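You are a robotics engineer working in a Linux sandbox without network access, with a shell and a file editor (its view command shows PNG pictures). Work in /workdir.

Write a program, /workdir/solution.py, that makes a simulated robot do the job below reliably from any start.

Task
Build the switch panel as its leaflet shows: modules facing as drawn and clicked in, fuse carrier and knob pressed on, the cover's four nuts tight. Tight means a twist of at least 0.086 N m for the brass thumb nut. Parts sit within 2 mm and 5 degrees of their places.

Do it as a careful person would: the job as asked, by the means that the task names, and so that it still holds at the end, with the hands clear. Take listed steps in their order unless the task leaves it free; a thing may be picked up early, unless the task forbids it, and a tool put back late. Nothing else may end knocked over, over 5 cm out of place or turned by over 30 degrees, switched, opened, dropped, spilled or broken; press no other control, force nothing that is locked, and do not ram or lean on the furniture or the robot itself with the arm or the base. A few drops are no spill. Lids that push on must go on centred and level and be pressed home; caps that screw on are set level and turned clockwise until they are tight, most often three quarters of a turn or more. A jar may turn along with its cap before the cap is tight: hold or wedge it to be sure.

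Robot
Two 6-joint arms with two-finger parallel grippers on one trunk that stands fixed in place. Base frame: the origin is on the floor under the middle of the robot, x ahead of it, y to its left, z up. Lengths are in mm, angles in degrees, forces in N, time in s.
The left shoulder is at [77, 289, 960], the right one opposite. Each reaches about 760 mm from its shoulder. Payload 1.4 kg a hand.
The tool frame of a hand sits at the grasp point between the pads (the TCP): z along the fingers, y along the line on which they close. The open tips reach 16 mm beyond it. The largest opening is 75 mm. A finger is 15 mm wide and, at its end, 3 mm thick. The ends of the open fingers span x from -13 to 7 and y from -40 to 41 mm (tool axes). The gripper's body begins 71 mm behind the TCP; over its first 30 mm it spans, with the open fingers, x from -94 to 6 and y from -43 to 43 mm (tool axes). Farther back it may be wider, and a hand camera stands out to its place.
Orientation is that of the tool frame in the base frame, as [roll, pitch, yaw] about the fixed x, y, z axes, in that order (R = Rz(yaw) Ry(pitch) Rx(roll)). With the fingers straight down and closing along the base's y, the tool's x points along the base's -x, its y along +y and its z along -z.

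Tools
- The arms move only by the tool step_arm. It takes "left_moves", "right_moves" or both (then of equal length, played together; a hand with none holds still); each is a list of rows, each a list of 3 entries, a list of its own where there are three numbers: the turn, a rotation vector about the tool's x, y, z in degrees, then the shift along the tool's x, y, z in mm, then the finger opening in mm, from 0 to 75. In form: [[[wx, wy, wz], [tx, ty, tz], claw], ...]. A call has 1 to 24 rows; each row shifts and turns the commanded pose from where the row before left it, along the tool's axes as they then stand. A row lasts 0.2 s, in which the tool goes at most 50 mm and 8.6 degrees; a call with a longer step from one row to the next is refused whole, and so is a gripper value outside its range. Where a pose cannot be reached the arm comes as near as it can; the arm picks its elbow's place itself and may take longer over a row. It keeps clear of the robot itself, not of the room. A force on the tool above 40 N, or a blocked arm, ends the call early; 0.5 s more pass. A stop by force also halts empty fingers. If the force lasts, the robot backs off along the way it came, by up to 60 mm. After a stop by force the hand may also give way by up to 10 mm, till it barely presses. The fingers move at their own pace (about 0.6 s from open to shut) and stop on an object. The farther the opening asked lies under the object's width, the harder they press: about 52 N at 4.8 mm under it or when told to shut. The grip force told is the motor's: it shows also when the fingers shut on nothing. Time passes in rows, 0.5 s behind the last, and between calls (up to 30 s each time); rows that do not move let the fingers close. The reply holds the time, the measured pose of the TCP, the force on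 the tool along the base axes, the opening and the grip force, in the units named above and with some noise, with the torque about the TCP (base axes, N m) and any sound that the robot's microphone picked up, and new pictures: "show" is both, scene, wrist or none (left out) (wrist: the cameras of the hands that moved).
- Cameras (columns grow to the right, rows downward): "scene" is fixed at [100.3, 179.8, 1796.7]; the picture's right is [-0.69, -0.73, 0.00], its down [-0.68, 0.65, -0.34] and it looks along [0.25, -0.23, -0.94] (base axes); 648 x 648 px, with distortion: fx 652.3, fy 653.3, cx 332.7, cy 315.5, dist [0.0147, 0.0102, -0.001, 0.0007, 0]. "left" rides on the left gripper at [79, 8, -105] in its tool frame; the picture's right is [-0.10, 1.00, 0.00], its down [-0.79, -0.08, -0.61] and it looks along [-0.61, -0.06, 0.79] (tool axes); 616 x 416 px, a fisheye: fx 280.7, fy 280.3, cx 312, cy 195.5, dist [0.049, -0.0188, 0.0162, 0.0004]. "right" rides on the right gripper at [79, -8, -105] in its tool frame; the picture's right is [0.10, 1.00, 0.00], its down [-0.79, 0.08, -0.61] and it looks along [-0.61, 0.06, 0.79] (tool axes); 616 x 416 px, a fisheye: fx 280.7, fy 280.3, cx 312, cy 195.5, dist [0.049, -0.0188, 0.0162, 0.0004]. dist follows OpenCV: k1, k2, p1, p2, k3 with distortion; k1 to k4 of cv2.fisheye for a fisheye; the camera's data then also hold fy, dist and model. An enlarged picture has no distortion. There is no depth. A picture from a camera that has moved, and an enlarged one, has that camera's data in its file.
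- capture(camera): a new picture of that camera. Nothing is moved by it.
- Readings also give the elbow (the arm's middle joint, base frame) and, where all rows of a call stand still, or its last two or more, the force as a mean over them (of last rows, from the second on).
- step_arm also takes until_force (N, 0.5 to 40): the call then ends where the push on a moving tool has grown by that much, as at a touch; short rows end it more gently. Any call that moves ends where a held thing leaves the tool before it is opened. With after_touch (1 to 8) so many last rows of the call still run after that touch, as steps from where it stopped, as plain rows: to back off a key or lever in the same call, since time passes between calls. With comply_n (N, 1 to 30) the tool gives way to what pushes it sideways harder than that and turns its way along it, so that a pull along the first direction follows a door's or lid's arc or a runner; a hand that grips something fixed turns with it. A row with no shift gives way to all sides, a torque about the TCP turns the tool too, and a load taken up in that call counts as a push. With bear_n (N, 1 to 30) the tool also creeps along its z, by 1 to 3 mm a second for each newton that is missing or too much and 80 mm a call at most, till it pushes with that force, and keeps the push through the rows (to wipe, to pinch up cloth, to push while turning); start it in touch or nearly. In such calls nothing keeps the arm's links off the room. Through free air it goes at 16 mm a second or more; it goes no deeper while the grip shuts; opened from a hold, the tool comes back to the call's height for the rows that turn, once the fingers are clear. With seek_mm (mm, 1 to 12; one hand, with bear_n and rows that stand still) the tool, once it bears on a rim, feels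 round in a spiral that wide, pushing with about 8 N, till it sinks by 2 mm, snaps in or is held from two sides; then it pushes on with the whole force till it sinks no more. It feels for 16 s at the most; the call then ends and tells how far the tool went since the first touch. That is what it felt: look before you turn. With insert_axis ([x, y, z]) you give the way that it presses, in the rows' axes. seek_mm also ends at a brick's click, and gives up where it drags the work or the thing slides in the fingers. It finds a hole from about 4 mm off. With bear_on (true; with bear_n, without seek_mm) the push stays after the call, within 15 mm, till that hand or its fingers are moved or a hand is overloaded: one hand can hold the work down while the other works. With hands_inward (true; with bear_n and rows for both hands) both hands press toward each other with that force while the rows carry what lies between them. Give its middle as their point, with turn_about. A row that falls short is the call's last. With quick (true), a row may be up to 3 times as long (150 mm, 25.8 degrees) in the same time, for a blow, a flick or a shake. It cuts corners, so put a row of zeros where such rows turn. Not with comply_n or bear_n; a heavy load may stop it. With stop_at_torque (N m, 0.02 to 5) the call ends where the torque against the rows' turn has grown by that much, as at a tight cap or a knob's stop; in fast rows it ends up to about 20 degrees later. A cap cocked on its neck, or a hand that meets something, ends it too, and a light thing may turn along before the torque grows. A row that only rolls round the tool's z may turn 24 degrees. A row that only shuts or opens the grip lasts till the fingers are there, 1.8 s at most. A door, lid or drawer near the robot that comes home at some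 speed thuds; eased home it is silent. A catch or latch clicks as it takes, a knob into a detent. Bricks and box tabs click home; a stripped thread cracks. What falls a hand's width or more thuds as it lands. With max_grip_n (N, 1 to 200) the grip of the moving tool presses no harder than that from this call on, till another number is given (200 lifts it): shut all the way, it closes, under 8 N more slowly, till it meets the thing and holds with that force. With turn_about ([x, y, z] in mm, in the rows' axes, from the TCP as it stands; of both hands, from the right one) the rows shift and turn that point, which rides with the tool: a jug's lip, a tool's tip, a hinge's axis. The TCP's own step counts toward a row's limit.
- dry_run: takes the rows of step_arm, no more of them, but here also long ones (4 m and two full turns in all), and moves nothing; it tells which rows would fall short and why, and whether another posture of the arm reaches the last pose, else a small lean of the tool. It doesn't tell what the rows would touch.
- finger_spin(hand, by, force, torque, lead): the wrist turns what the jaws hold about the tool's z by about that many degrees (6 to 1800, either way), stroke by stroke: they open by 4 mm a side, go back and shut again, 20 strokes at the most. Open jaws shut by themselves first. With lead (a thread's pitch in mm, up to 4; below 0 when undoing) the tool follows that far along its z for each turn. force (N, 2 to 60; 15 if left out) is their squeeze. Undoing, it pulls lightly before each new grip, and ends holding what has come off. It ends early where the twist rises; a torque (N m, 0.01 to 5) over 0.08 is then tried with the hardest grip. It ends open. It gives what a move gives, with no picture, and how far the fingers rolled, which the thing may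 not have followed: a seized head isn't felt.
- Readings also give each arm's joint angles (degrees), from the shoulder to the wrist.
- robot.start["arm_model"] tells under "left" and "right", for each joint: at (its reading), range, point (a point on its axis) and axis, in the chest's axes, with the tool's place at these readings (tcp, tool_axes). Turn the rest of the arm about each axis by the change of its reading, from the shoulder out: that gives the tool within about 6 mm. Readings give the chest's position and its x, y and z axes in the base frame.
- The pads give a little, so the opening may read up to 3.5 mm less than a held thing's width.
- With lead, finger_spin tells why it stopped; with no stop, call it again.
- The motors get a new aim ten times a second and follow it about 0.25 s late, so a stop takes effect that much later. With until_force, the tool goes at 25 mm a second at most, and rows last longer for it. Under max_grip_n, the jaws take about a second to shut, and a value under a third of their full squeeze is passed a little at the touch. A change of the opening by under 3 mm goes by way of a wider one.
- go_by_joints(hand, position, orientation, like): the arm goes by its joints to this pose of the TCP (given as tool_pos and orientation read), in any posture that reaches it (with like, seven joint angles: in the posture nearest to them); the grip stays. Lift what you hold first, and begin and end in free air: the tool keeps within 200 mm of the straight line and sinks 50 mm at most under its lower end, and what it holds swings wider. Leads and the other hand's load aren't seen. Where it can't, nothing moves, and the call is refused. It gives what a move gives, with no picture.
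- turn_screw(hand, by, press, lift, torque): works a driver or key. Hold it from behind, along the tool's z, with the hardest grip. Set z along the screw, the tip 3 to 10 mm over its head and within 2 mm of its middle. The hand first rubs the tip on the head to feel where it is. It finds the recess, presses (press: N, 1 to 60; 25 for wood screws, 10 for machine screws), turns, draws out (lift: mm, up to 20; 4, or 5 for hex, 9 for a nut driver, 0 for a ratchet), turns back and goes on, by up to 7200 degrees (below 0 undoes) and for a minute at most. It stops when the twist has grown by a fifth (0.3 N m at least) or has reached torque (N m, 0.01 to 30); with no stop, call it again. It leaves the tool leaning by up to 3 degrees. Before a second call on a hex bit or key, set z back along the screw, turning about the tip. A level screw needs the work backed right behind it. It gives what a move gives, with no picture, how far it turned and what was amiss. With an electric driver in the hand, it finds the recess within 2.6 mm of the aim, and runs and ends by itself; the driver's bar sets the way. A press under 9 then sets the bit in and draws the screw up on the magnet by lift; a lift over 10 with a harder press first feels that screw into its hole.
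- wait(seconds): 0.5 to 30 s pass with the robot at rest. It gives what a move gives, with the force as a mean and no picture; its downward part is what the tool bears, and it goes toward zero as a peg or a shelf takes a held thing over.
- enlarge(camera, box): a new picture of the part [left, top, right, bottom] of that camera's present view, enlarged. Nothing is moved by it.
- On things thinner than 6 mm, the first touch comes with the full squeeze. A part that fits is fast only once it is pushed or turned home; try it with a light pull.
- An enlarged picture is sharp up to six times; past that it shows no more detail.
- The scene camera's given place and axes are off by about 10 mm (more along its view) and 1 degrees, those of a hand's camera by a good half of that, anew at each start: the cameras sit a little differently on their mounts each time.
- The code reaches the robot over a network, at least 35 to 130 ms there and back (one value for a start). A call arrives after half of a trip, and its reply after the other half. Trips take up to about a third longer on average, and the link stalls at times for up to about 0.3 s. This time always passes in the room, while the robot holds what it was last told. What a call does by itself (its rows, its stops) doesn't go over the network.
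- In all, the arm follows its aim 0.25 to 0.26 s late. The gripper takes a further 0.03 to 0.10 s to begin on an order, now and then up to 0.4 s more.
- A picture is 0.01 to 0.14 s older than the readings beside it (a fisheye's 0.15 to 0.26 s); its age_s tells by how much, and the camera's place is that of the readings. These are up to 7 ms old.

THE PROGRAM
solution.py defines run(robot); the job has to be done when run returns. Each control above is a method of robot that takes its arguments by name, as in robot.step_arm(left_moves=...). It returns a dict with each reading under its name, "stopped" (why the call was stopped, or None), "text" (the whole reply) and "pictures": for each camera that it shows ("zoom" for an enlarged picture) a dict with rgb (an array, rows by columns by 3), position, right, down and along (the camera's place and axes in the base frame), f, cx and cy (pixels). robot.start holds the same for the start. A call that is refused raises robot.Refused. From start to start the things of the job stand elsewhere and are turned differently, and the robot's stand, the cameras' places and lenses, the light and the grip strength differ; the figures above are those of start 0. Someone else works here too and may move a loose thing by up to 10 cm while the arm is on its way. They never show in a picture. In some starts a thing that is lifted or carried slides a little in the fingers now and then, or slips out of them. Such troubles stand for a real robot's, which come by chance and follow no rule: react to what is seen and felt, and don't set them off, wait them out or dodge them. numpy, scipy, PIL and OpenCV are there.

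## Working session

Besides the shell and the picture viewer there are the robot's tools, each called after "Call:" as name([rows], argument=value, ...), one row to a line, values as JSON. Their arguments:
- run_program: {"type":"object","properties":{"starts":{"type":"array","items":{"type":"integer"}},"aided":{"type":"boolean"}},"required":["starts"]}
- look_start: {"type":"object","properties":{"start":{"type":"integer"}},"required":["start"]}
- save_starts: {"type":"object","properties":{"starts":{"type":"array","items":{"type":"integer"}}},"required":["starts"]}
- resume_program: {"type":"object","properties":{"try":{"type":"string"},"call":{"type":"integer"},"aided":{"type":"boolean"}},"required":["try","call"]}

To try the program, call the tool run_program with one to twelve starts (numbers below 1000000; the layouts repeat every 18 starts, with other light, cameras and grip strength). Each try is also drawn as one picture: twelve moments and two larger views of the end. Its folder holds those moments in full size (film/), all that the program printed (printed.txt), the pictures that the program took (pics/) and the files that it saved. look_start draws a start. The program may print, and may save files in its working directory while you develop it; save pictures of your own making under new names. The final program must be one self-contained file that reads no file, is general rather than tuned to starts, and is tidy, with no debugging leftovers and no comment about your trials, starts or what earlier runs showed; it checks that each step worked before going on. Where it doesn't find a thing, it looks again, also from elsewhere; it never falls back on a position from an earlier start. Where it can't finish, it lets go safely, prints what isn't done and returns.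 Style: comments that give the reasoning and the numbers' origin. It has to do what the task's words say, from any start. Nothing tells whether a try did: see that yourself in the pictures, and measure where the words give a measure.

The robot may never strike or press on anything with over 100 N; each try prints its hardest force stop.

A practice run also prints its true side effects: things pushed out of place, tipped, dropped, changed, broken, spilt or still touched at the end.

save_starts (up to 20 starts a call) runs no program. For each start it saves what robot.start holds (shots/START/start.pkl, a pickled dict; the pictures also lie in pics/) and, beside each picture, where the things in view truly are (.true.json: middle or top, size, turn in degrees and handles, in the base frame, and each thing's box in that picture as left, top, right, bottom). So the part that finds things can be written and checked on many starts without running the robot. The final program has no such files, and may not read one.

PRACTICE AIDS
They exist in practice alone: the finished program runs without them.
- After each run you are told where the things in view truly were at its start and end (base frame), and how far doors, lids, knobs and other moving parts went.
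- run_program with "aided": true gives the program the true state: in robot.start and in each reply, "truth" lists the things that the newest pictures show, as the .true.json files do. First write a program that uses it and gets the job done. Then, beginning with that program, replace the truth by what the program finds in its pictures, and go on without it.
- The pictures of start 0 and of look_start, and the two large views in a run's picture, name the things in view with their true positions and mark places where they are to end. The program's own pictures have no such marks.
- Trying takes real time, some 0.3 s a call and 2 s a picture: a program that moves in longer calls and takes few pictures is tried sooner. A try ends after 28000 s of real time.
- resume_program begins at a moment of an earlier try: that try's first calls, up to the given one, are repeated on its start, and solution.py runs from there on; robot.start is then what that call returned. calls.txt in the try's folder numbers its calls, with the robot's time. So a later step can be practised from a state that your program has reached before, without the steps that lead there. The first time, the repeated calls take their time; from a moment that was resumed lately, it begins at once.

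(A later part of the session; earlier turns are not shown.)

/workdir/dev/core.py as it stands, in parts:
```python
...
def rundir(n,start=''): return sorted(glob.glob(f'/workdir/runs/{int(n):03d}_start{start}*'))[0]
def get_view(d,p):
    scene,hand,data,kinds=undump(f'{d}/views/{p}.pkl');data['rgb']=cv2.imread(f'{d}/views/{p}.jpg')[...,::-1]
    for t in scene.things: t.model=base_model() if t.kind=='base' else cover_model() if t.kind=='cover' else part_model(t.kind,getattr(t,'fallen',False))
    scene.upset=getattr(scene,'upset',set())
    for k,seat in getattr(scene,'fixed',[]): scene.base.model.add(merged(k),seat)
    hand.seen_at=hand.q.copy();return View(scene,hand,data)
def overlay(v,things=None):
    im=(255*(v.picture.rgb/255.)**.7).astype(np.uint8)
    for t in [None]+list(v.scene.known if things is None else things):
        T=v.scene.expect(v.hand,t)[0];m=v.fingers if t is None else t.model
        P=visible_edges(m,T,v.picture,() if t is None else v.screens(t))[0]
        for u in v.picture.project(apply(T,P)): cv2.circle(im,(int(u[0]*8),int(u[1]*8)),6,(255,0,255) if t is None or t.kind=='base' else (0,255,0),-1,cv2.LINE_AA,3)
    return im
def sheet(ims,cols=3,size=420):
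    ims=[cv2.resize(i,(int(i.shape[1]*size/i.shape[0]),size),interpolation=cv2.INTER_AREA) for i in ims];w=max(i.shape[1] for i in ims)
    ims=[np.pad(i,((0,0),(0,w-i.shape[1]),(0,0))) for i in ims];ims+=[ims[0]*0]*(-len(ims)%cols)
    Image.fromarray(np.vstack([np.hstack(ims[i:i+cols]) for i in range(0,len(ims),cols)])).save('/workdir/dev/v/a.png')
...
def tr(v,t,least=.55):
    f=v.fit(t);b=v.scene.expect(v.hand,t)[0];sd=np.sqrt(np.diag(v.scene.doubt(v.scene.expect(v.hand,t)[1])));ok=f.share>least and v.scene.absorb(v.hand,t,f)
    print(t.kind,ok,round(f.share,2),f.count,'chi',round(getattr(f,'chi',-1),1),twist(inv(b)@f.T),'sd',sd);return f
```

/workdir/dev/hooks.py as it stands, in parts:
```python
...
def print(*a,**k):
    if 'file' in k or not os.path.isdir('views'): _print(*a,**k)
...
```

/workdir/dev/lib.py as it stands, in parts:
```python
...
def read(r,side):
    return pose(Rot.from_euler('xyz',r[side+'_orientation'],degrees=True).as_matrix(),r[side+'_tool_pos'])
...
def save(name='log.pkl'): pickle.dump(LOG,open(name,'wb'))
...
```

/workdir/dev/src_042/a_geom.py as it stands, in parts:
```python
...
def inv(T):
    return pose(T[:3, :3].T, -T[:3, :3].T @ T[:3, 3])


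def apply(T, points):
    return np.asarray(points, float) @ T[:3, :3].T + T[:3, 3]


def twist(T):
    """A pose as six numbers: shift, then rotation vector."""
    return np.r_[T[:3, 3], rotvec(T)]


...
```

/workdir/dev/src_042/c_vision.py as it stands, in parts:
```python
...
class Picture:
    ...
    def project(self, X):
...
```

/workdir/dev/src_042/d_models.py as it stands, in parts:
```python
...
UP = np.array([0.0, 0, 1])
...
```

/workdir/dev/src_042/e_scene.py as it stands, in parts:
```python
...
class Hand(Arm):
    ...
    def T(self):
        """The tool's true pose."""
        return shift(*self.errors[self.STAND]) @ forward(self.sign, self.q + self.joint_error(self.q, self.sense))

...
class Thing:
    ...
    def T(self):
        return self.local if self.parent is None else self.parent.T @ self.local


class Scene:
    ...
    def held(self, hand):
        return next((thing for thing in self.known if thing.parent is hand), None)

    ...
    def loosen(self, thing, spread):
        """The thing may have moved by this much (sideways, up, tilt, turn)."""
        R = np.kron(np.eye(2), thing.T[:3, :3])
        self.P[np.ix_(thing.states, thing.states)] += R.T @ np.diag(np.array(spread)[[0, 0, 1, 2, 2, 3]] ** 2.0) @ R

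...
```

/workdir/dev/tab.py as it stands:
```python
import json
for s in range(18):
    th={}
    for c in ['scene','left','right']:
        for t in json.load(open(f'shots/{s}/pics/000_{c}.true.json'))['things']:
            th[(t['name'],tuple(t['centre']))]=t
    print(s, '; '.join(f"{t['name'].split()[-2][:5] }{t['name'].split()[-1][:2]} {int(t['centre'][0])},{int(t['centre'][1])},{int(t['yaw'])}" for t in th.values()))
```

View /workdir/dev/v/a.png

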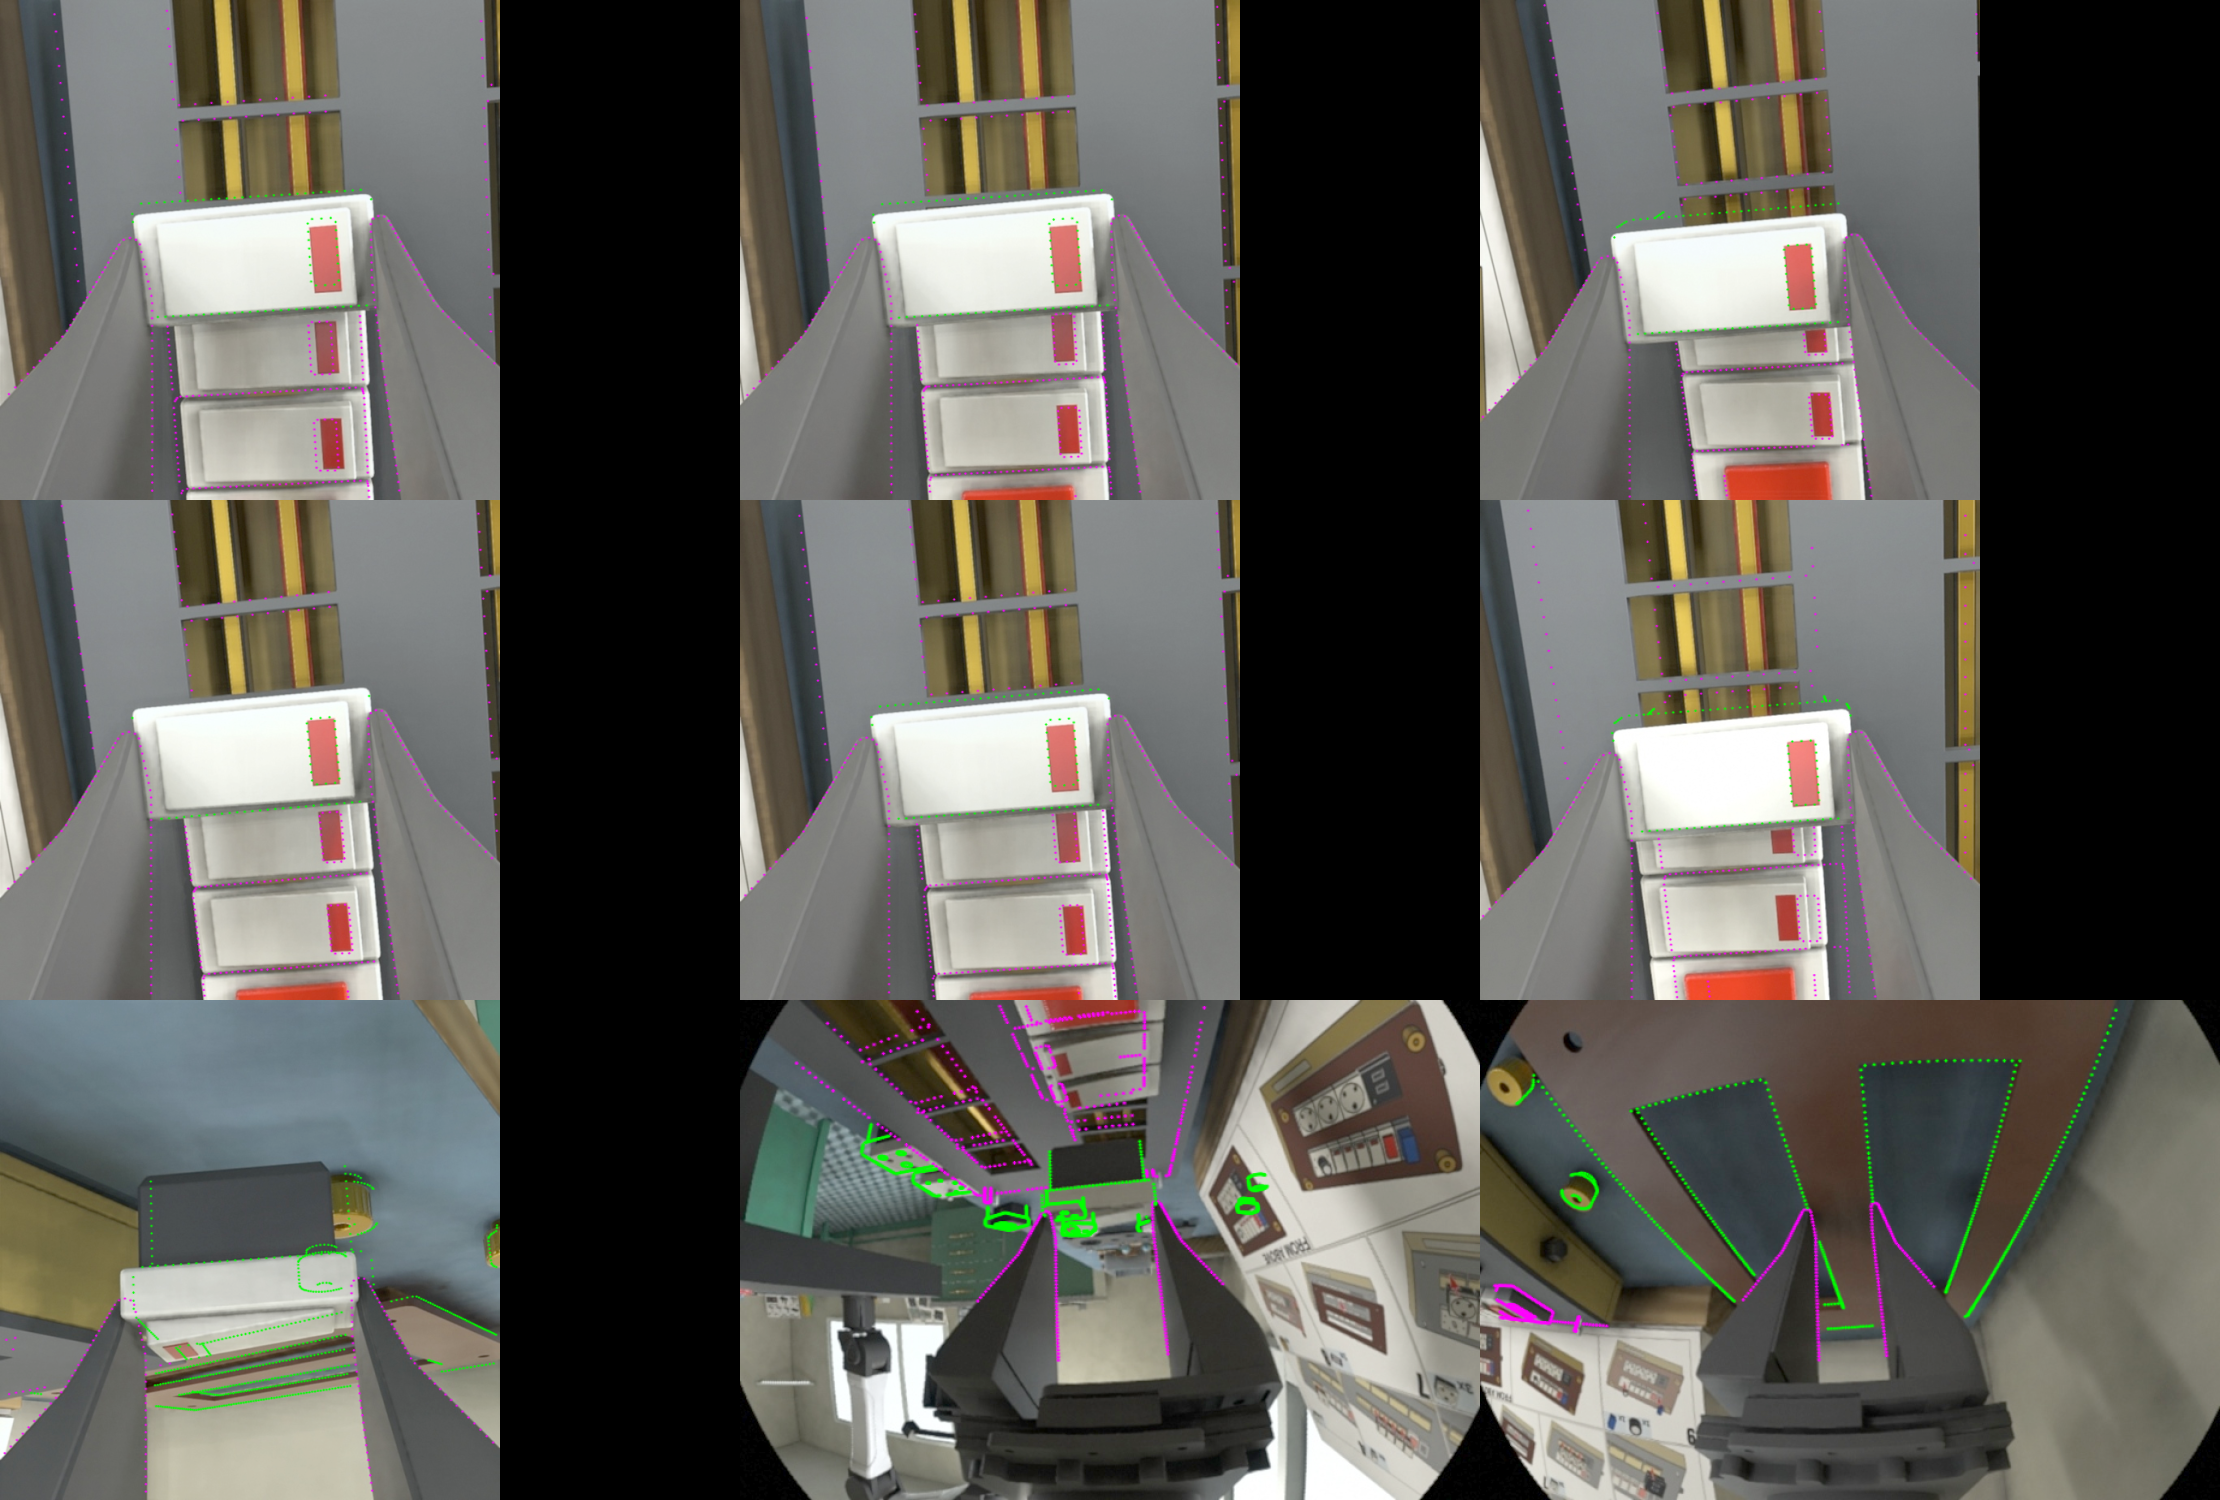

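```bash
cd /workdir/dev; python3 -c "
from PIL import Image
import glob
d=glob.glob('../runs/042_start80*')[0]
ims=[Image.open(d+'/film/'+f) for f in ('08_1004s.png','10_1689s.png')]
print(ims[0].size)
w,h=ims[0].size
o=Image.new('RGB',(2*w,h))
for i,m in enumerate(ims): o.paste(m,(i*w,0))
o.save('v/b.png')"
```

```text
(640, 400)
```

```bash
cd /workdir/dev; cat hooks.py | cut -c1-260; sed -n 1,32p tests/common.py | cut -c1-220; cat tests/full.py; grep -E "p(148|149|150|151|152|163|164)\b" ../runs/042_start80*/track.txt | cut -c1-200; head -3 ../runs/042_start80*/track.txt
```

```text
import pickle,time as _time,os,traceback
np.set_printoptions(precision=2,suppress=True,linewidth=170)
_T0=_time.time();_print=print
def print(*a,**k):
    if 'file' in k or not os.path.isdir('views'): _print(*a,**k)
class Guard(Exception): pass
class Wrap:
    limit=6600;calls=0;pics=0;sim=0;spent={}
    def __init__(s,robot): s.r=robot;s.start=robot.start;s.Refused=robot.Refused
    def __getattr__(s,name):
        def f(**k):
            t=_time.time()
            if t-_T0>Wrap.limit: log('TIME GUARD');raise Guard()
            try: out=getattr(s.r,name)(**k)
            except s.Refused as e: Wrap.calls+=1;log('REFUSED',name,e);raise
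            e=Wrap.spent.setdefault(name,[0,0]);e[0]+=1;e[1]=round(e[1]+_time.time()-t,1)
            if e[0]==1 and name in('capture','enlarge'): log(name,list(out))
            Wrap.calls+=1;Wrap.sim=out.get('time',Wrap.sim);Wrap.pics+=len(out.get('pictures') or {})
            if out.get('pictures'): Wrap.truth=out.get('truth')
            if out.get('stopped'): log('STOPPED',name,out['stopped'])
            if 'short' in out['text'] or 'reach' in out['text']: log('TEXT',out['text'][:260].replace('\n',' | '))
            for w in ('click','thud','crack','sound'):
                if w in out['text'].lower(): log('HEARD',[l for l in out['text'].split('\n') if w in l.lower()][0][:200]);break
            return out
        return f
def log(*a):
    with open('log.txt','a') as f: print(f'[{_time.time()-_T0:4.0f} c{Wrap.calls} p{Wrap.pics}]',*a,file=f)
def track_log(view,thing,fit,before,found):
    with open('track.txt','a') as f: print(f'p{Wrap.pics}',view.hand.side,'wide' if view.picture.dist is not None else 'zoom',thing.kind if thing else 'fingers',int(found),round(fit.share,2),fit.count,'chi',round(getattr(fit,'chi',-1),1),twist(inv(before)@fit.
class _P(pickle.Pickler):
    def persistent_id(s,o):
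        if isinstance(o,Wrap): return 'robot'
        if isinstance(o,type) and globals().get(o.__name__) is o: return 'class:'+o.__name__
def dump(obj,name):
    with open(name,'wb') as f: _P(f).dump(obj)
def undump(name,robot=None):
    class U(pickle.Unpickler):
        def persistent_load(s,i): return robot if i=='robot' else globals()[i[6:]]
    return U(open(name,'rb')).load()
def merged(k):
    if k!='cover': return part_model(k)
    m=cover_model();m.edges['rim_step'][:]=0;return m
def checkpoint(job):
    if os.path.isdir('views'): dump(job,f'job_{Wrap.calls}.pkl')
_init=View.__init__
def _view_init(s,scene,hand,data):
    _init(s,scene,hand,data)
    if os.path.isdir('views'):
        keep=[(h.lens,h.reply) for h in scene.hands]
        for h in scene.hands: h.lens=h.reply=None
        models=[t.model for t in scene.things]
        for t in scene.things: t.model=None
        dump((scene,hand,{k:v for k,v in data.items() if k!='rgb'},[t.kind for t in scene.things]),f'views/{Wrap.pics}.pkl')
        cv2.imwrite(f'views/{Wrap.pics}.jpg',np.asarray(data['rgb'])[...,2::-1],[1,97])
        for h,(a,b) in zip(scene.hands,keep): h.lens,h.reply=a,b
        for t,m in zip(scene.things,models): t.model=m
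View.__init__=_view_init
import subprocess,re
NAMES={'panelba':'base','coverpl':'cover','fuseba':'fuse base','lampmo':'lamp','rockesw':'rocker','dimmemo':'dimmer','usbmo':'usb','sockemo':'socket','fuseca':'carrier','dimmekn':'knob','thumbnu':'nut'}
def start_no(): return int(re.search(r'start(\d+)',os.getcwd()).group(1))
def preload(job):
    line=subprocess.run(['python3','dev/tab.py'],cwd='/workdir',capture_output=True,text=True).stdout.strip().split('\n')[start_no()%18]
    sc=job.scene;off=0
    for item in line.split(' ',1)[1].split('; '):
        name,v=item.split();x,y,yaw=map(float,v.split(','))
        if name=='panelba': off=(sc.base.T@shift(-7))[:2,3]-[x,y];log('gauge',off);continue
        t=next(t for t in sc.things if t.kind==NAMES[name] and not t.known)
        sc.put(t,flat(x+off[0],y+off[1],TABLE+(12 if t.kind=='cover' else 0),yaw),None,(4,.1,.1,2))
def truth_rel(job,word,near):
    """true pose of the named thing relative to the true base, and the base"""
    tr=Wrap.truth or [];tr=tr['things'] if isinstance(tr,dict) else tr
    b=[t for t in tr if 'panel base' in t['name']];c=[t for t in tr if word in t['name'] and not (word=='dimmer' and 'knob' in t['name'])]
    if not b or not c: return 'no truth',[t['name'] for t in tr]
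    B=flat(*b[0]['centre'][:2],740,b[0]['yaw'])@shift(7)
    t=min(c,key=lambda t:np.linalg.norm(np.array(t['centre'])-near))
    return apply(inv(B),t['centre']),'yaw',wrap(t['yaw']-b[0]['yaw']),'tilt',t['tilt'],'foot',t['foot_top_z'][0]-740,'base',b[0]['centre'][:2],b[0]['yaw']
def resume(robot,name):
    os.mkdir('views');job=undump(name,Wrap(robot));job.planner.mishaps=[];job.room.right_end=-530;job.busy=getattr(job,'busy',None)
    for t in job.scene.things:
        for k,v in dict(origin=None,seat=None,turned=0.,looks=t.kind,lost=False,fallen=False,moves=0).items(): setattr(t,k,getattr(t,k,v))
    for h in job.scene.hands: h.practised,h.tries,h.lag=h.q,0,{1: FRICTION.copy(), -1: -FRICTION}
    job.base.model=base_model();job.cover.model=cover_model()
    job.scene.upset=getattr(job.scene,'upset',set());job.scene.fixed=getattr(job.scene,'fixed',[])
    for t in job.scene.things:
        if t.kind not in DRAWINGS: t.model=part_model(t.kind,t.fallen)
    for k,seat in job.scene.fixed: job.base.model.add(merged(k),seat)
    return job
def say(r):
    log('SAY',' | '.join(l for l in r['text'].split('\n') if not re.match(r'(left|right)_(ori|elbow|joint|tool)|chest|time',l))[-600:])
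def run(robot):
    os.mkdir('views');job=Job(Wrap(robot));job.left_steps=list(STEPS)
    try:
        ok=job.attempt(job.survey);log('SURVEY',ok,round(Wrap.sim),'missing',[t.kind for t in job.scene.things if not t.known],job.room.corner);checkpoint(job)
        if ok: log('GAP',job.attempt(job.clear_gap));go_on(job)
    except Exception: log('CRASH',traceback.format_exc()[-900:]);checkpoint(job)
p148 left zoom rocker 1 0.88 70 chi 0.9 [ 0.25 -0.9   0.76 -1.51  0.25 -0.  ]
p149 left wide base 1 0.95 429 chi 1.8 [ 0.23  2.87 -1.3   0.56  0.    0.05]
p149 left wide socket 1 0.93 162 chi 5.6 [-0.8   1.26  1.42  0.06 -0.86  0.39]
p149 left wide rocker 1 0.79 65 chi 12.9 [ 1.04  1.73 -3.31  2.5   0.47 -1.48]
p150 left zoom base 1 0.89 211 chi 3.3 [-0.49 -1.14 -1.35  0.28  0.3   0.07]
p150 left zoom rocker 1 0.68 56 chi 6.4 [-0.1   0.44 -1.76  1.29 -0.12  0.05]
p151 left zoom base 1 0.87 223 chi 1.5 [ 0.43  0.72 -0.68  0.42  0.05 -0.  ]
p151 left zoom rocker 0 0.51 42 chi -1 [ 0.17 -0.59  0.16 -0.81 -0.25  0.24]
p151 left zoom rocker 1 0.71 65 chi 5.8 [  5.02  -3.39   1.55  -5.52 -10.45   1.25]
p152 left zoom base 1 0.97 182 chi 1.0 [ 0.06  0.06 -0.77  0.36  0.23  0.01]
p152 left zoom rocker 0 0.54 49 chi -1 [-0.17 -0.05 -0.41 -0.15 -0.01  0.26]
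p152 left zoom rocker 0 0.55 50 chi -1 [-0.89 -0.34 -1.54 -0.71  0.77  0.44]
p163 left zoom base 1 0.9 184 chi 0.5 [ 0.14  0.17 -0.42 -0.05  0.07  0.01]
p163 left zoom rocker 1 0.62 50 chi 23.0 [ 0.58 -0.22 -0.87 -0.27  1.13 -1.06]
p164 left zoom base 1 0.88 208 chi 0.7 [-0.58 -0.66 -0.44  0.03  0.17  0.03]
p164 left zoom rocker 0 0.52 42 chi -1 [ 0.09 -0.17 -0.44 -0.2   0.25 -0.37]
p164 left zoom rocker 1 0.7 72 chi 3.6 [ 4.61  0.01  0.85  0.13 -9.19 -0.3 ]
p1 right zoom fingers 1 0.96 157 chi 3.4 [-2.07  6.43  1.94  0.3   0.19  0.23]
p2 left zoom fingers 1 0.96 157 chi 2.3 [-0.96 -5.23 -2.9   0.29 -0.17 -0.22]
p10 left wide base 1 0.94 360 chi 3.8 [-1.81 -8.16 -4.1  -0.17  0.26 -0.81]
```

```bash
cd /workdir/dev; sed -n 60,202p src/c_vision.py; sed -n 60,175p src/d_models.py
```

```text
    n = planes[:, :3] @ T[:3, :3].T
    return np.c_[n, planes[:, 3] - n @ T[:3, 3] - margin]


def thinned(items, most):
    return items[np.linspace(0, len(items) - 1, min(len(items), most)).astype(int)]


def visible_edges(model, T, picture, screens=(), most=450):
    """The model's edge samples in view at pose T (in the camera's axes).

    Gives points, tangents and outward directions in the model's axes, the colour step that is
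    expected across each, and which are details. Screens are solids (camera's axes) in the way.
    """
    e = model.edges
    eye = inv(T)[:3, 3]
    view = unit(eye - e["point"])
    a, b = (e["n1"] * view).sum(1), (e["n2"] * view).sum(1)
    rim = (np.maximum(a, b) > 0.05) & (np.minimum(a, b) <= 0.0)
    crease = (np.minimum(a, b) > 0.12) & e["crease"]
    out = unit(np.cross(e["tangent"], view))
    out *= np.sign((out * e["out"]).sum(1))[:, None]
    # A rounded edge shows its outline one radius off the axis of the rounding.
    point = e["point"] + out * e["radius"][:, None]
    keep = np.flatnonzero(rim | crease)
    X = apply(T, point[keep])
    keep = thinned(keep[(X[:, 2] > 20) & picture.inside(picture.project(X))], 3 * most)
    for k, planes in enumerate(model.solids):
        keep = keep[(e["solid"][keep] == k) | ~hidden(point[keep], eye, planes, -0.2)]
    X = apply(T, point)
    for planes in screens:
        keep = keep[~hidden(X[keep], np.zeros(3), planes)]
    keep = thinned(keep, most)
    step = np.where(rim[:, None], e["rim_step"], e["crease_step"])
    return point[keep], e["tangent"][keep], out[keep], step[keep], e["detail"][keep]


def edge_normals(picture, T, point, tangent, out):
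    """Pixel positions, outward unit normals in the picture, and pixels per mm."""
    X = apply(T, point)
    uv = picture.project(X)
    along = unit(picture.project(X + 0.1 * tangent @ T[:3, :3].T) - uv)
    normal = np.c_[-along[:, 1], along[:, 0]]
    across = ((picture.project(X + 0.1 * out @ T[:3, :3].T) - uv) * normal).sum(1) / 0.1
    return uv, normal * np.sign(across)[:, None], np.abs(across)


def edge_responses(picture, uv, normal, step, span):
    """How much the picture looks like the expected edge at each pixel offset along the normal."""
    offsets = np.arange(-span - 1, span + 2)
    along = np.c_[normal[:, 1], -normal[:, 0]]
    line = uv[:, None] + offsets[None, :, None] * normal[:, None]
    profile = sum(picture.sample(line + k * along[:, None]) for k in (-1.5, 0, 1.5)) / 3
    # Relative to the local brightness, so that light and shade count alike.
    slope = (profile[:, :-2] - profile[:, 2:]) / (profile[:, 1:-1].mean(2, keepdims=True) + 25)
    signed = (slope * step[:, None]).sum(2)
    return np.where(step.any(1)[:, None], np.maximum(signed, 0), np.linalg.norm(slope, axis=2))


def edge_peaks(response, count=3, least=0.045):
    """Sub-pixel offsets and strengths of each row's strongest peaks."""
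    a, b, c = response[:, :-2], response[:, 1:-1], response[:, 2:]
    height = np.where((b >= a) & (b > c) & (b > least), b, 0)
    best = np.argsort(-height, axis=1)[:, :count]
    a, b, c, height = (np.take_along_axis(m, best, 1) for m in (a, b, c, height))
    offset = best + 1 - response.shape[1] // 2 + np.clip(0.5 * (a - c) / np.minimum(a - 2 * b + c, -1e-6), -0.5, 0.5)
    return offset, np.where(height > 0.3 * height[:, :1], height, 0)


def pixel_jacobian(picture, T, point, normal):
    """Change of each point's offset along its normal with a twist of the model about its origin."""
    X = apply(T, point)
    uv = picture.project(X)
    g = np.stack([((picture.project(X + 0.05 * T[:3, k]) - uv) * normal).sum(1) / 0.05 for k in range(3)], 1)
    return np.c_[g, np.radians(np.cross(point, g))]


class Fit:
    """A model's pose T in the camera's axes, with the share and number of edge samples found.

    details is the share found of the marks that tell kinds and turns apart. info and gradient are
    the normal equations that the picture alone gives at T.
    """

    def __init__(self, T, share=0.0, count=0, details=0.0, info=None, gradient=None):
        self.T, self.share, self.count, self.details, self.info, self.gradient = T, share, count, details, info, gradient


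def fit_edges(model, T, picture, spread, screens=(), spans=(4.0, 2.0, 1.0, 0.6), prior=None):
    """Refine the pose T of a model by pulling its edges onto the picture's.

    spread: how far (6 numbers or a covariance, in the model's axes) it may lie from the prior pose.
    spans: how far (mm) to either side the edges are sought in each round.
    """
    spread = np.asarray(spread, float)
    pull = np.linalg.inv(spread) if spread.ndim == 2 else np.diag(spread ** -2.0)
    prior = T if prior is None else prior
    for span_mm in spans:
        point, tangent, out, step, detail = visible_edges(model, T, picture, screens)
        if len(point) < 12:
            return Fit(T)
        uv, normal, scale = edge_normals(picture, T, point, tangent, out)
        span = int(max(3, span_mm * np.median(scale)))
        offset, strength = edge_peaks(edge_responses(picture, uv, normal, step, span + 1))
        J = pixel_jacobian(picture, T, point, normal)
        # Neighbouring samples share their errors, so the picture counts as 40 samples at the most.
        worth = min(1.0, 40.0 / len(point))
        for width in np.geomspace(max(span / 2, 1.0), max(span / 6, 0.6), 4):
            miss = offset - ((picture.project(apply(T, point)) - uv) * normal).sum(1)[:, None]
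            liking = np.sqrt(np.minimum(strength, 0.5) / 0.5) / (1 + (miss / width) ** 2) ** 2
            pick = liking.argmax(1)[:, None]
            miss, weight = np.take_along_axis(miss, pick, 1)[:, 0], np.take_along_axis(liking, pick, 1)[:, 0]
            w = weight * worth / max(0.5, width / 2) ** 2
            info, gradient = J.T @ (J * w[:, None]), J.T @ (w * miss)
            change = np.linalg.solve(info + pull, gradient + pull @ twist(inv(T) @ prior))
            T = T @ untwist(change)
    found = (weight > 0) & (np.abs(miss) < np.maximum(1.3, 0.3 * scale))
    return Fit(T, found.mean(), found.sum(), (found[detail].sum() + 2) / (detail.sum() + 3), info, gradient - info @ change)


def scan(model, poses, picture, axes, reach, screens=(), keep=2):
    """Slide each of the poses along two axes (camera's axes) by up to reach; the best few places."""
    grid = np.stack(np.meshgrid(*[np.linspace(-reach, reach, 21)] * 2), -1).reshape(-1, 2)
    found, slopes = [], None
    for T in poses:
        point, tangent, out, step, _ = visible_edges(model, T, picture, screens, 120)
        if len(point) < 12:
            continue
        uv, normal, scale = edge_normals(picture, T, point, tangent, out)
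        # The picture is blurred so that no edge falls between the grid's places.
        slopes = slopes or picture.slopes(max(0.8, round(0.15 * reach * np.median(scale)) * 0.4))
        moves = np.array([picture.project(apply(T, point) + axis) - uv for axis in axes])
        where = (uv + (grid @ moves.reshape(2, -1)).reshape(len(grid), -1, 2)).astype(np.float32)
        dx, dy = (np.moveaxis(cv2.remap(slope, where, None, cv2.INTER_LINEAR), 2, 0).copy() for slope in slopes)
        (nx, ny), step = normal.T.astype(np.float32), step.T[:, None].astype(np.float32)
        across, along = dx * nx + dy * ny, np.sqrt(((dx * ny - dy * nx) ** 2).sum(0))
        strength = np.where(step.any(0), -(across * step).sum(0), np.sqrt((across ** 2).sum(0)))
        score = (np.maximum(strength - along, 0) / (np.abs(strength) + 0.15)).sum(1) / (len(point) + 10)
        for _ in range(keep):
            best = score.argmax()
            found.append((score[best], shift(*grid[best] @ axes) @ T))
            score[np.linalg.norm(grid - grid[best], axis=1) < reach / 3] = -1
    return sorted(found, key=lambda entry: -entry[0])[:keep]
        """A patch of another colour on a face."""
        n = unit(np.cross(ring[1] - ring[0], ring[2] - ring[1]))
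        for a, b in zip(ring, np.roll(ring, -1, 0)):
            self.line(a, b, n, n, np.cross(b - a, n), step, step)

    def solid(self, corners):
        self.solids.append(hull(corners))
        self.corners.append(corners)
        return len(self.solids) - 1

    def block(self, outline, low, high, step, radius=0.0, bottom=True, sides=True, foot=None):
        """An upright prism whose edges are rounded by radius (the lower ones by foot, if given)."""
        lo, hi, foot = at(outline, low), at(outline, high), radius if foot is None else foot
        solid = self.solid(np.r_[lo, hi])
        up = unit(np.cross(hi[1] - hi[0], hi[2] - hi[1]))
        side = unit(np.cross(np.roll(lo, -1, 0) - lo, UP))
        before = np.roll(side, 1, 0)
        inward = -(side + before) / (1 + (side * before).sum(1))[:, None]
        sole, lo, hi = lo + (inward + UP) * foot, lo + (inward + UP) * radius, hi + (inward - UP) * radius
        for i, j in zip(range(len(lo)), np.roll(range(len(lo)), -1)):
            self.line(hi[i], hi[j], up, side[i], up + side[i], step, None, radius, solid)
            if bottom:
                self.line(sole[i], sole[j], -UP, side[i], side[i] - UP, step, None, foot, solid)
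            if sides:
                self.line(lo[i], hi[i], side[i], before[i], side[i] + before[i], step, None, radius, solid)

    def hole(self, outline, low, high, step, low_step=None, solid=0):
        """An opening through a solid; its lower rim counts only with a low_step."""
        hi = at(outline, high)
        for a, b in zip(hi, np.roll(hi, -1, 0)):
            wall = unit(np.cross(UP, b - a))
            self.line(a, b, UP, wall, UP + wall, step, solid=solid)
            if low_step is not None:
                drop = UP * (high - low)
                self.line(a - drop, b - drop, -UP, wall, wall - UP, low_step, solid=solid)

    def add(self, other, T):
        """Make another model, put at pose T, a part of this one."""
        edges = {name: column @ T[:3, :3].T if name in self.VECTORS else column for name, column in other.edges.items()}
        edges["point"] = apply(T, edges["point"])
        edges["solid"] = np.where(edges["solid"] < 0, -1, edges["solid"] + len(self.solids))
        self.extend(edges)
        self.solids += [moved_solid(T, planes) for planes in other.solids]
        self.corners += [apply(T, corners) for corners in other.corners]


TABLE = 740.0  # height of the table's top
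DECK = 49.0  # height of the base's deck
ROW, PITCH = 37.0, 22.5  # the two rows of slots lie this far off the middle; width of one place
STUDS = [(119.0 * a, 66.0 * b) for a, b in ((-1, -1), (1, 1), (1, -1), (-1, 1))]  # crosswise
STUD_HEIGHT, COVER_THICKNESS, COVER_REST, COVER_BAR = 12.0, 4.0, 12.0, 26.8
BODY, FLANGE = 20.0, 30.0  # a module's body ends, and its flange on top of it, at these heights
NARROW, WIDE, LENGTH = 21.7, 44.2, 45.0  # a flange's size

# The leaflet's steps 2 to 6: which module goes where on the deck.
LEAFLET = ([(kind, (place - 3.5) * PITCH, ROW) for place, kind in enumerate(["fuse base", "lamp"] + ["rocker"] * 4)]
           + [("dimmer", 3 * PITCH, ROW)]
           + [(kind, (2 * place - 3) * PITCH, -ROW) for place, kind in enumerate(["usb"] + ["socket"] * 3)])
WIDTH = {"fuse base": NARROW, "lamp": NARROW, "rocker": NARROW, "dimmer": WIDE, "usb": WIDE, "socket": WIDE}

GREY = ("usb", "fuse base")  # the other modules are white
HUES = {"carrier": "blue", "knob": "dark", "nut": "yellow"}
# The turn after which a thing is the same again; 0 for the round ones.
SYMMETRY = {"rocker": 360, "dimmer": 360, "usb": 360, "socket": 360, "base": 360, "knob": 0, "nut": 0,
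            "fuse base": 180, "lamp": 180, "carrier": 180, "cover": 180}


def base_model():
    model = Model(4.0)
    model.block(rectangle(270, 165), DECK - 4, DECK, ANY, bottom=False, sides=False)
    for kind, x, y in LEAFLET:
        model.hole(rectangle(WIDTH[kind] - 2.4, 38.8, x, y), DECK - 4, DECK, BLUER, -WARM)
    model.solid(np.r_[at(rectangle(268, 163), 0), at(rectangle(268, 163), DECK - 4.5)])
    model.spacing = 0.8
    for x, y in STUDS:
        model.block(circle(5, x, y, 12), DECK, DECK + STUD_HEIGHT, BRIGHT, bottom=False)
    return model


def cover_model():
    model = Model(2.5)
    model.block(rectangle(277.5, 173), 0, COVER_THICKNESS, WARM, sides=False)
    for y in (-ROW, ROW):
        model.hole(rectangle(181.5, 2 * ROW - COVER_BAR, 0, y), 0, COVER_THICKNESS, WARM, WARM)
    # The windows leave five bars to hide things; the plate as a whole does not.
    model.solids, model.corners = [], []
    model.edges["solid"][:] = -1
    for bar in [rectangle(48, 173, x, 0) for x in (-114.7, 114.7)] + [rectangle(182, 25.8, 0, y) for y in (-73.6, 0, 73.6)]:
        model.solid(np.r_[at(bar, 0.5), at(bar, COVER_THICKNESS - 0.5)])
    return model


@functools.cache
def part_model(kind, fallen=False):
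    model = Model(0.9 if kind == "carrier" else 1.5)  # the fingers leave little of the carrier in view
    if kind == "carrier":
        model.block(rectangle(9.2, 22.4), 1.8, 10, ANY)  # the plug, above its chamfer
    elif kind == "knob":
        model.block(circle(24.1), 0, 15.2, DARK, 2.4, foot=0.5)
    elif kind == "nut":
        model.block(circle(12), 0, 4, WARM)
    else:
        model.block(rectangle(WIDTH[kind], LENGTH), BODY, FLANGE, ANY if kind in GREY else BRIGHT, 0.2 if kind == "fuse base" else 1.1)
        body = rectangle(WIDTH[kind] - 3.2, 38)
        if fallen:  # the chamfered foot and the flange's underside are in view then
            model.block(body, 0, BODY, DARK, foot=3.0)
            model.mark(at(body[::-1], BODY), DARK)
        else:
            model.block(body, 1.5, BODY, DARK, bottom=False)
    model.detail = True
    if kind == "carrier":
        model.block(rectangle(16, 32), 9.5, 22, -WARM, 1.1)
    elif kind == "knob":
        model.mark(at(circle(16.1), 15.3), BRIGHT)
        model.mark(at(circle(6.3, corners=12)[::-1], -0.1), DARK)  # the bore
    elif kind == "nut":
```

```bash
cd /workdir/dev; cat > /tmp/a.py <<'E'
exec(open('core.py').read())
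d=rundir(42,80)
ims=[]
for p in (148,150,164):
    v=get_view(d,p);t=v.scene.held(v.hand);print(p,v.hand.q,twist(t.local))
    v.scene.loosen(t,(1,1,1,1));tr(v,t);print(twist(t.local))
    im=overlay(v,[t]);u=v.picture.project(apply(inv(v.camera),t.T[None,:3,3]+UP*25))[0].astype(int)
    ims.append(im[max(0,u[1]-150):u[1]+150,max(0,u[0]-200):u[0]+200])
sheet(ims,3,450)
for p in (173,174,191,192,193,291,292): 
    v=get_view(d,p);print(p,v.hand.q,v.hand.T[:3,3],v.hand.force,v.hand.moment)
d=rundir(42,76)
for p in (252,283,370,381,382,383): 
    v=get_view(d,p);print(p,v.hand.q,v.hand.T[:3,3],v.hand.force,v.hand.moment)
E
python3 /tmp/a.py
```

```text
148 [ 50.99  42.93  96.53  47.61 118.19 -68.9 ] [ -15.09   -0.46   36.99 -172.99   -0.37  -47.21]
rocker True 0.86 44 chi 3.3 [-1.    1.72 -2.04  3.08  1.97 -0.66] sd [1.82 1.81 1.46 2.26 2.26 3.17]
[ -16.49   -1.65   37.96 -170.48   -1.92  -48.95]
150 [ 16.82  63.99  48.78  53.58  58.2  106.8 ] [ -14.64   -0.58   38.24 -172.87   -2.63  -49.44]
rocker False 0.62 56 chi 32.0 [ 2.45 -1.28 -5.37 -1.48 -6.47  0.53] sd [1.19 1.21 1.18 1.53 1.62 1.11]
[ -14.64   -0.58   38.24 -172.87   -2.63  -49.44]
164 [ 17.05  64.39  46.    56.21  59.51 105.6 ] [ -15.19   -0.19   39.83 -173.41   -1.17  -47.58]
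rocker False 0.73 66 chi 53.3 [ 0.2  -0.6  -8.79 -0.8  -2.48 -0.26] sd [1.04 1.06 1.09 1.16 1.15 1.06]
[ -15.19   -0.19   39.83 -173.41   -1.17  -47.58]
173 [ 43.93  35.53 100.39  50.37 128.42 105.21] [377.45 107.6  807.95] [ 0.1 -0.6 -2.1] [-0.08  0.01 -0.01]
174 [  9.6   25.12 114.3   -4.01  94.1    5.6 ] [516.73 236.13 833.79] [-0.6 -0.1  1.4] [ 0.01  0.03 -0.02]
191 [ 10.14  35.71 105.72  -5.19  96.09   5.7 ] [550.76 233.48 802.98] [-0.1 -0.5 -2.6] [ 0.01 -0.05 -0.04]
192 [ 21.8   65.29  33.3   60.3   50.6  -67.2 ] [558.9   33.41 862.03] [ 1.4  0.1 -0.8] [-0.02  0.03  0.02]
193 [ 10.    25.89 111.78  -1.51  94.1    4.  ] [521.11 233.62 837.29] [-3.6 -0.5  0.1] [ 0.01  0.04 -0.02]
291 [-8.29 42.32 90.38 25.37 87.   -9.3 ] [508.38 369.48 787.95] [-0.4 -0.4 -4.4] [-0.01  0.01 -0.05]
292 [20.   35.38 71.92 58.33 89.1  -0.8 ] [462.26 160.07 910.78] [ 3.9 -1.9  0.8] [-0.01  0.05 -0.02]
252 [ 34.19  60.89  50.93  39.23 107.    30.2 ] [551.39   9.43 825.91] [-3.4 -1.   4.2] [-0.01  0.06  0.  ]
283 [ 19.02  68.63  42.9   55.99  60.6  113.2 ] [560.01   2.26 828.58] [-2.2 -1.4  4.2] [-0.09  0.08  0.02]
370 [ 23.97  65.38  40.9   50.12  52.6  -58.  ] [558.39  13.96 825.19] [4.5 0.6 7.3] [ 0.11  0.2  -0.03]
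381 [ 31.69  23.52 130.62 -15.69  71.01 -19.  ] [390.78  63.66 790.18] [-0.2  0.2  1.9] [ 0.03  0.01 -0.07]
382 [ 31.81  20.35 129.87 -11.31  71.19 -18.8 ] [388.46  64.48 806.65] [ 0.7  0.3 -2.7] [-0.03 -0.03 -0.05]
383 [ 22.33  64.58  29.2   58.42  49.79 -59.2 ] [575.17  16.81 893.8 ] [-1.  -0.5  0.2] [ 0.08  0.07 -0.02]
```

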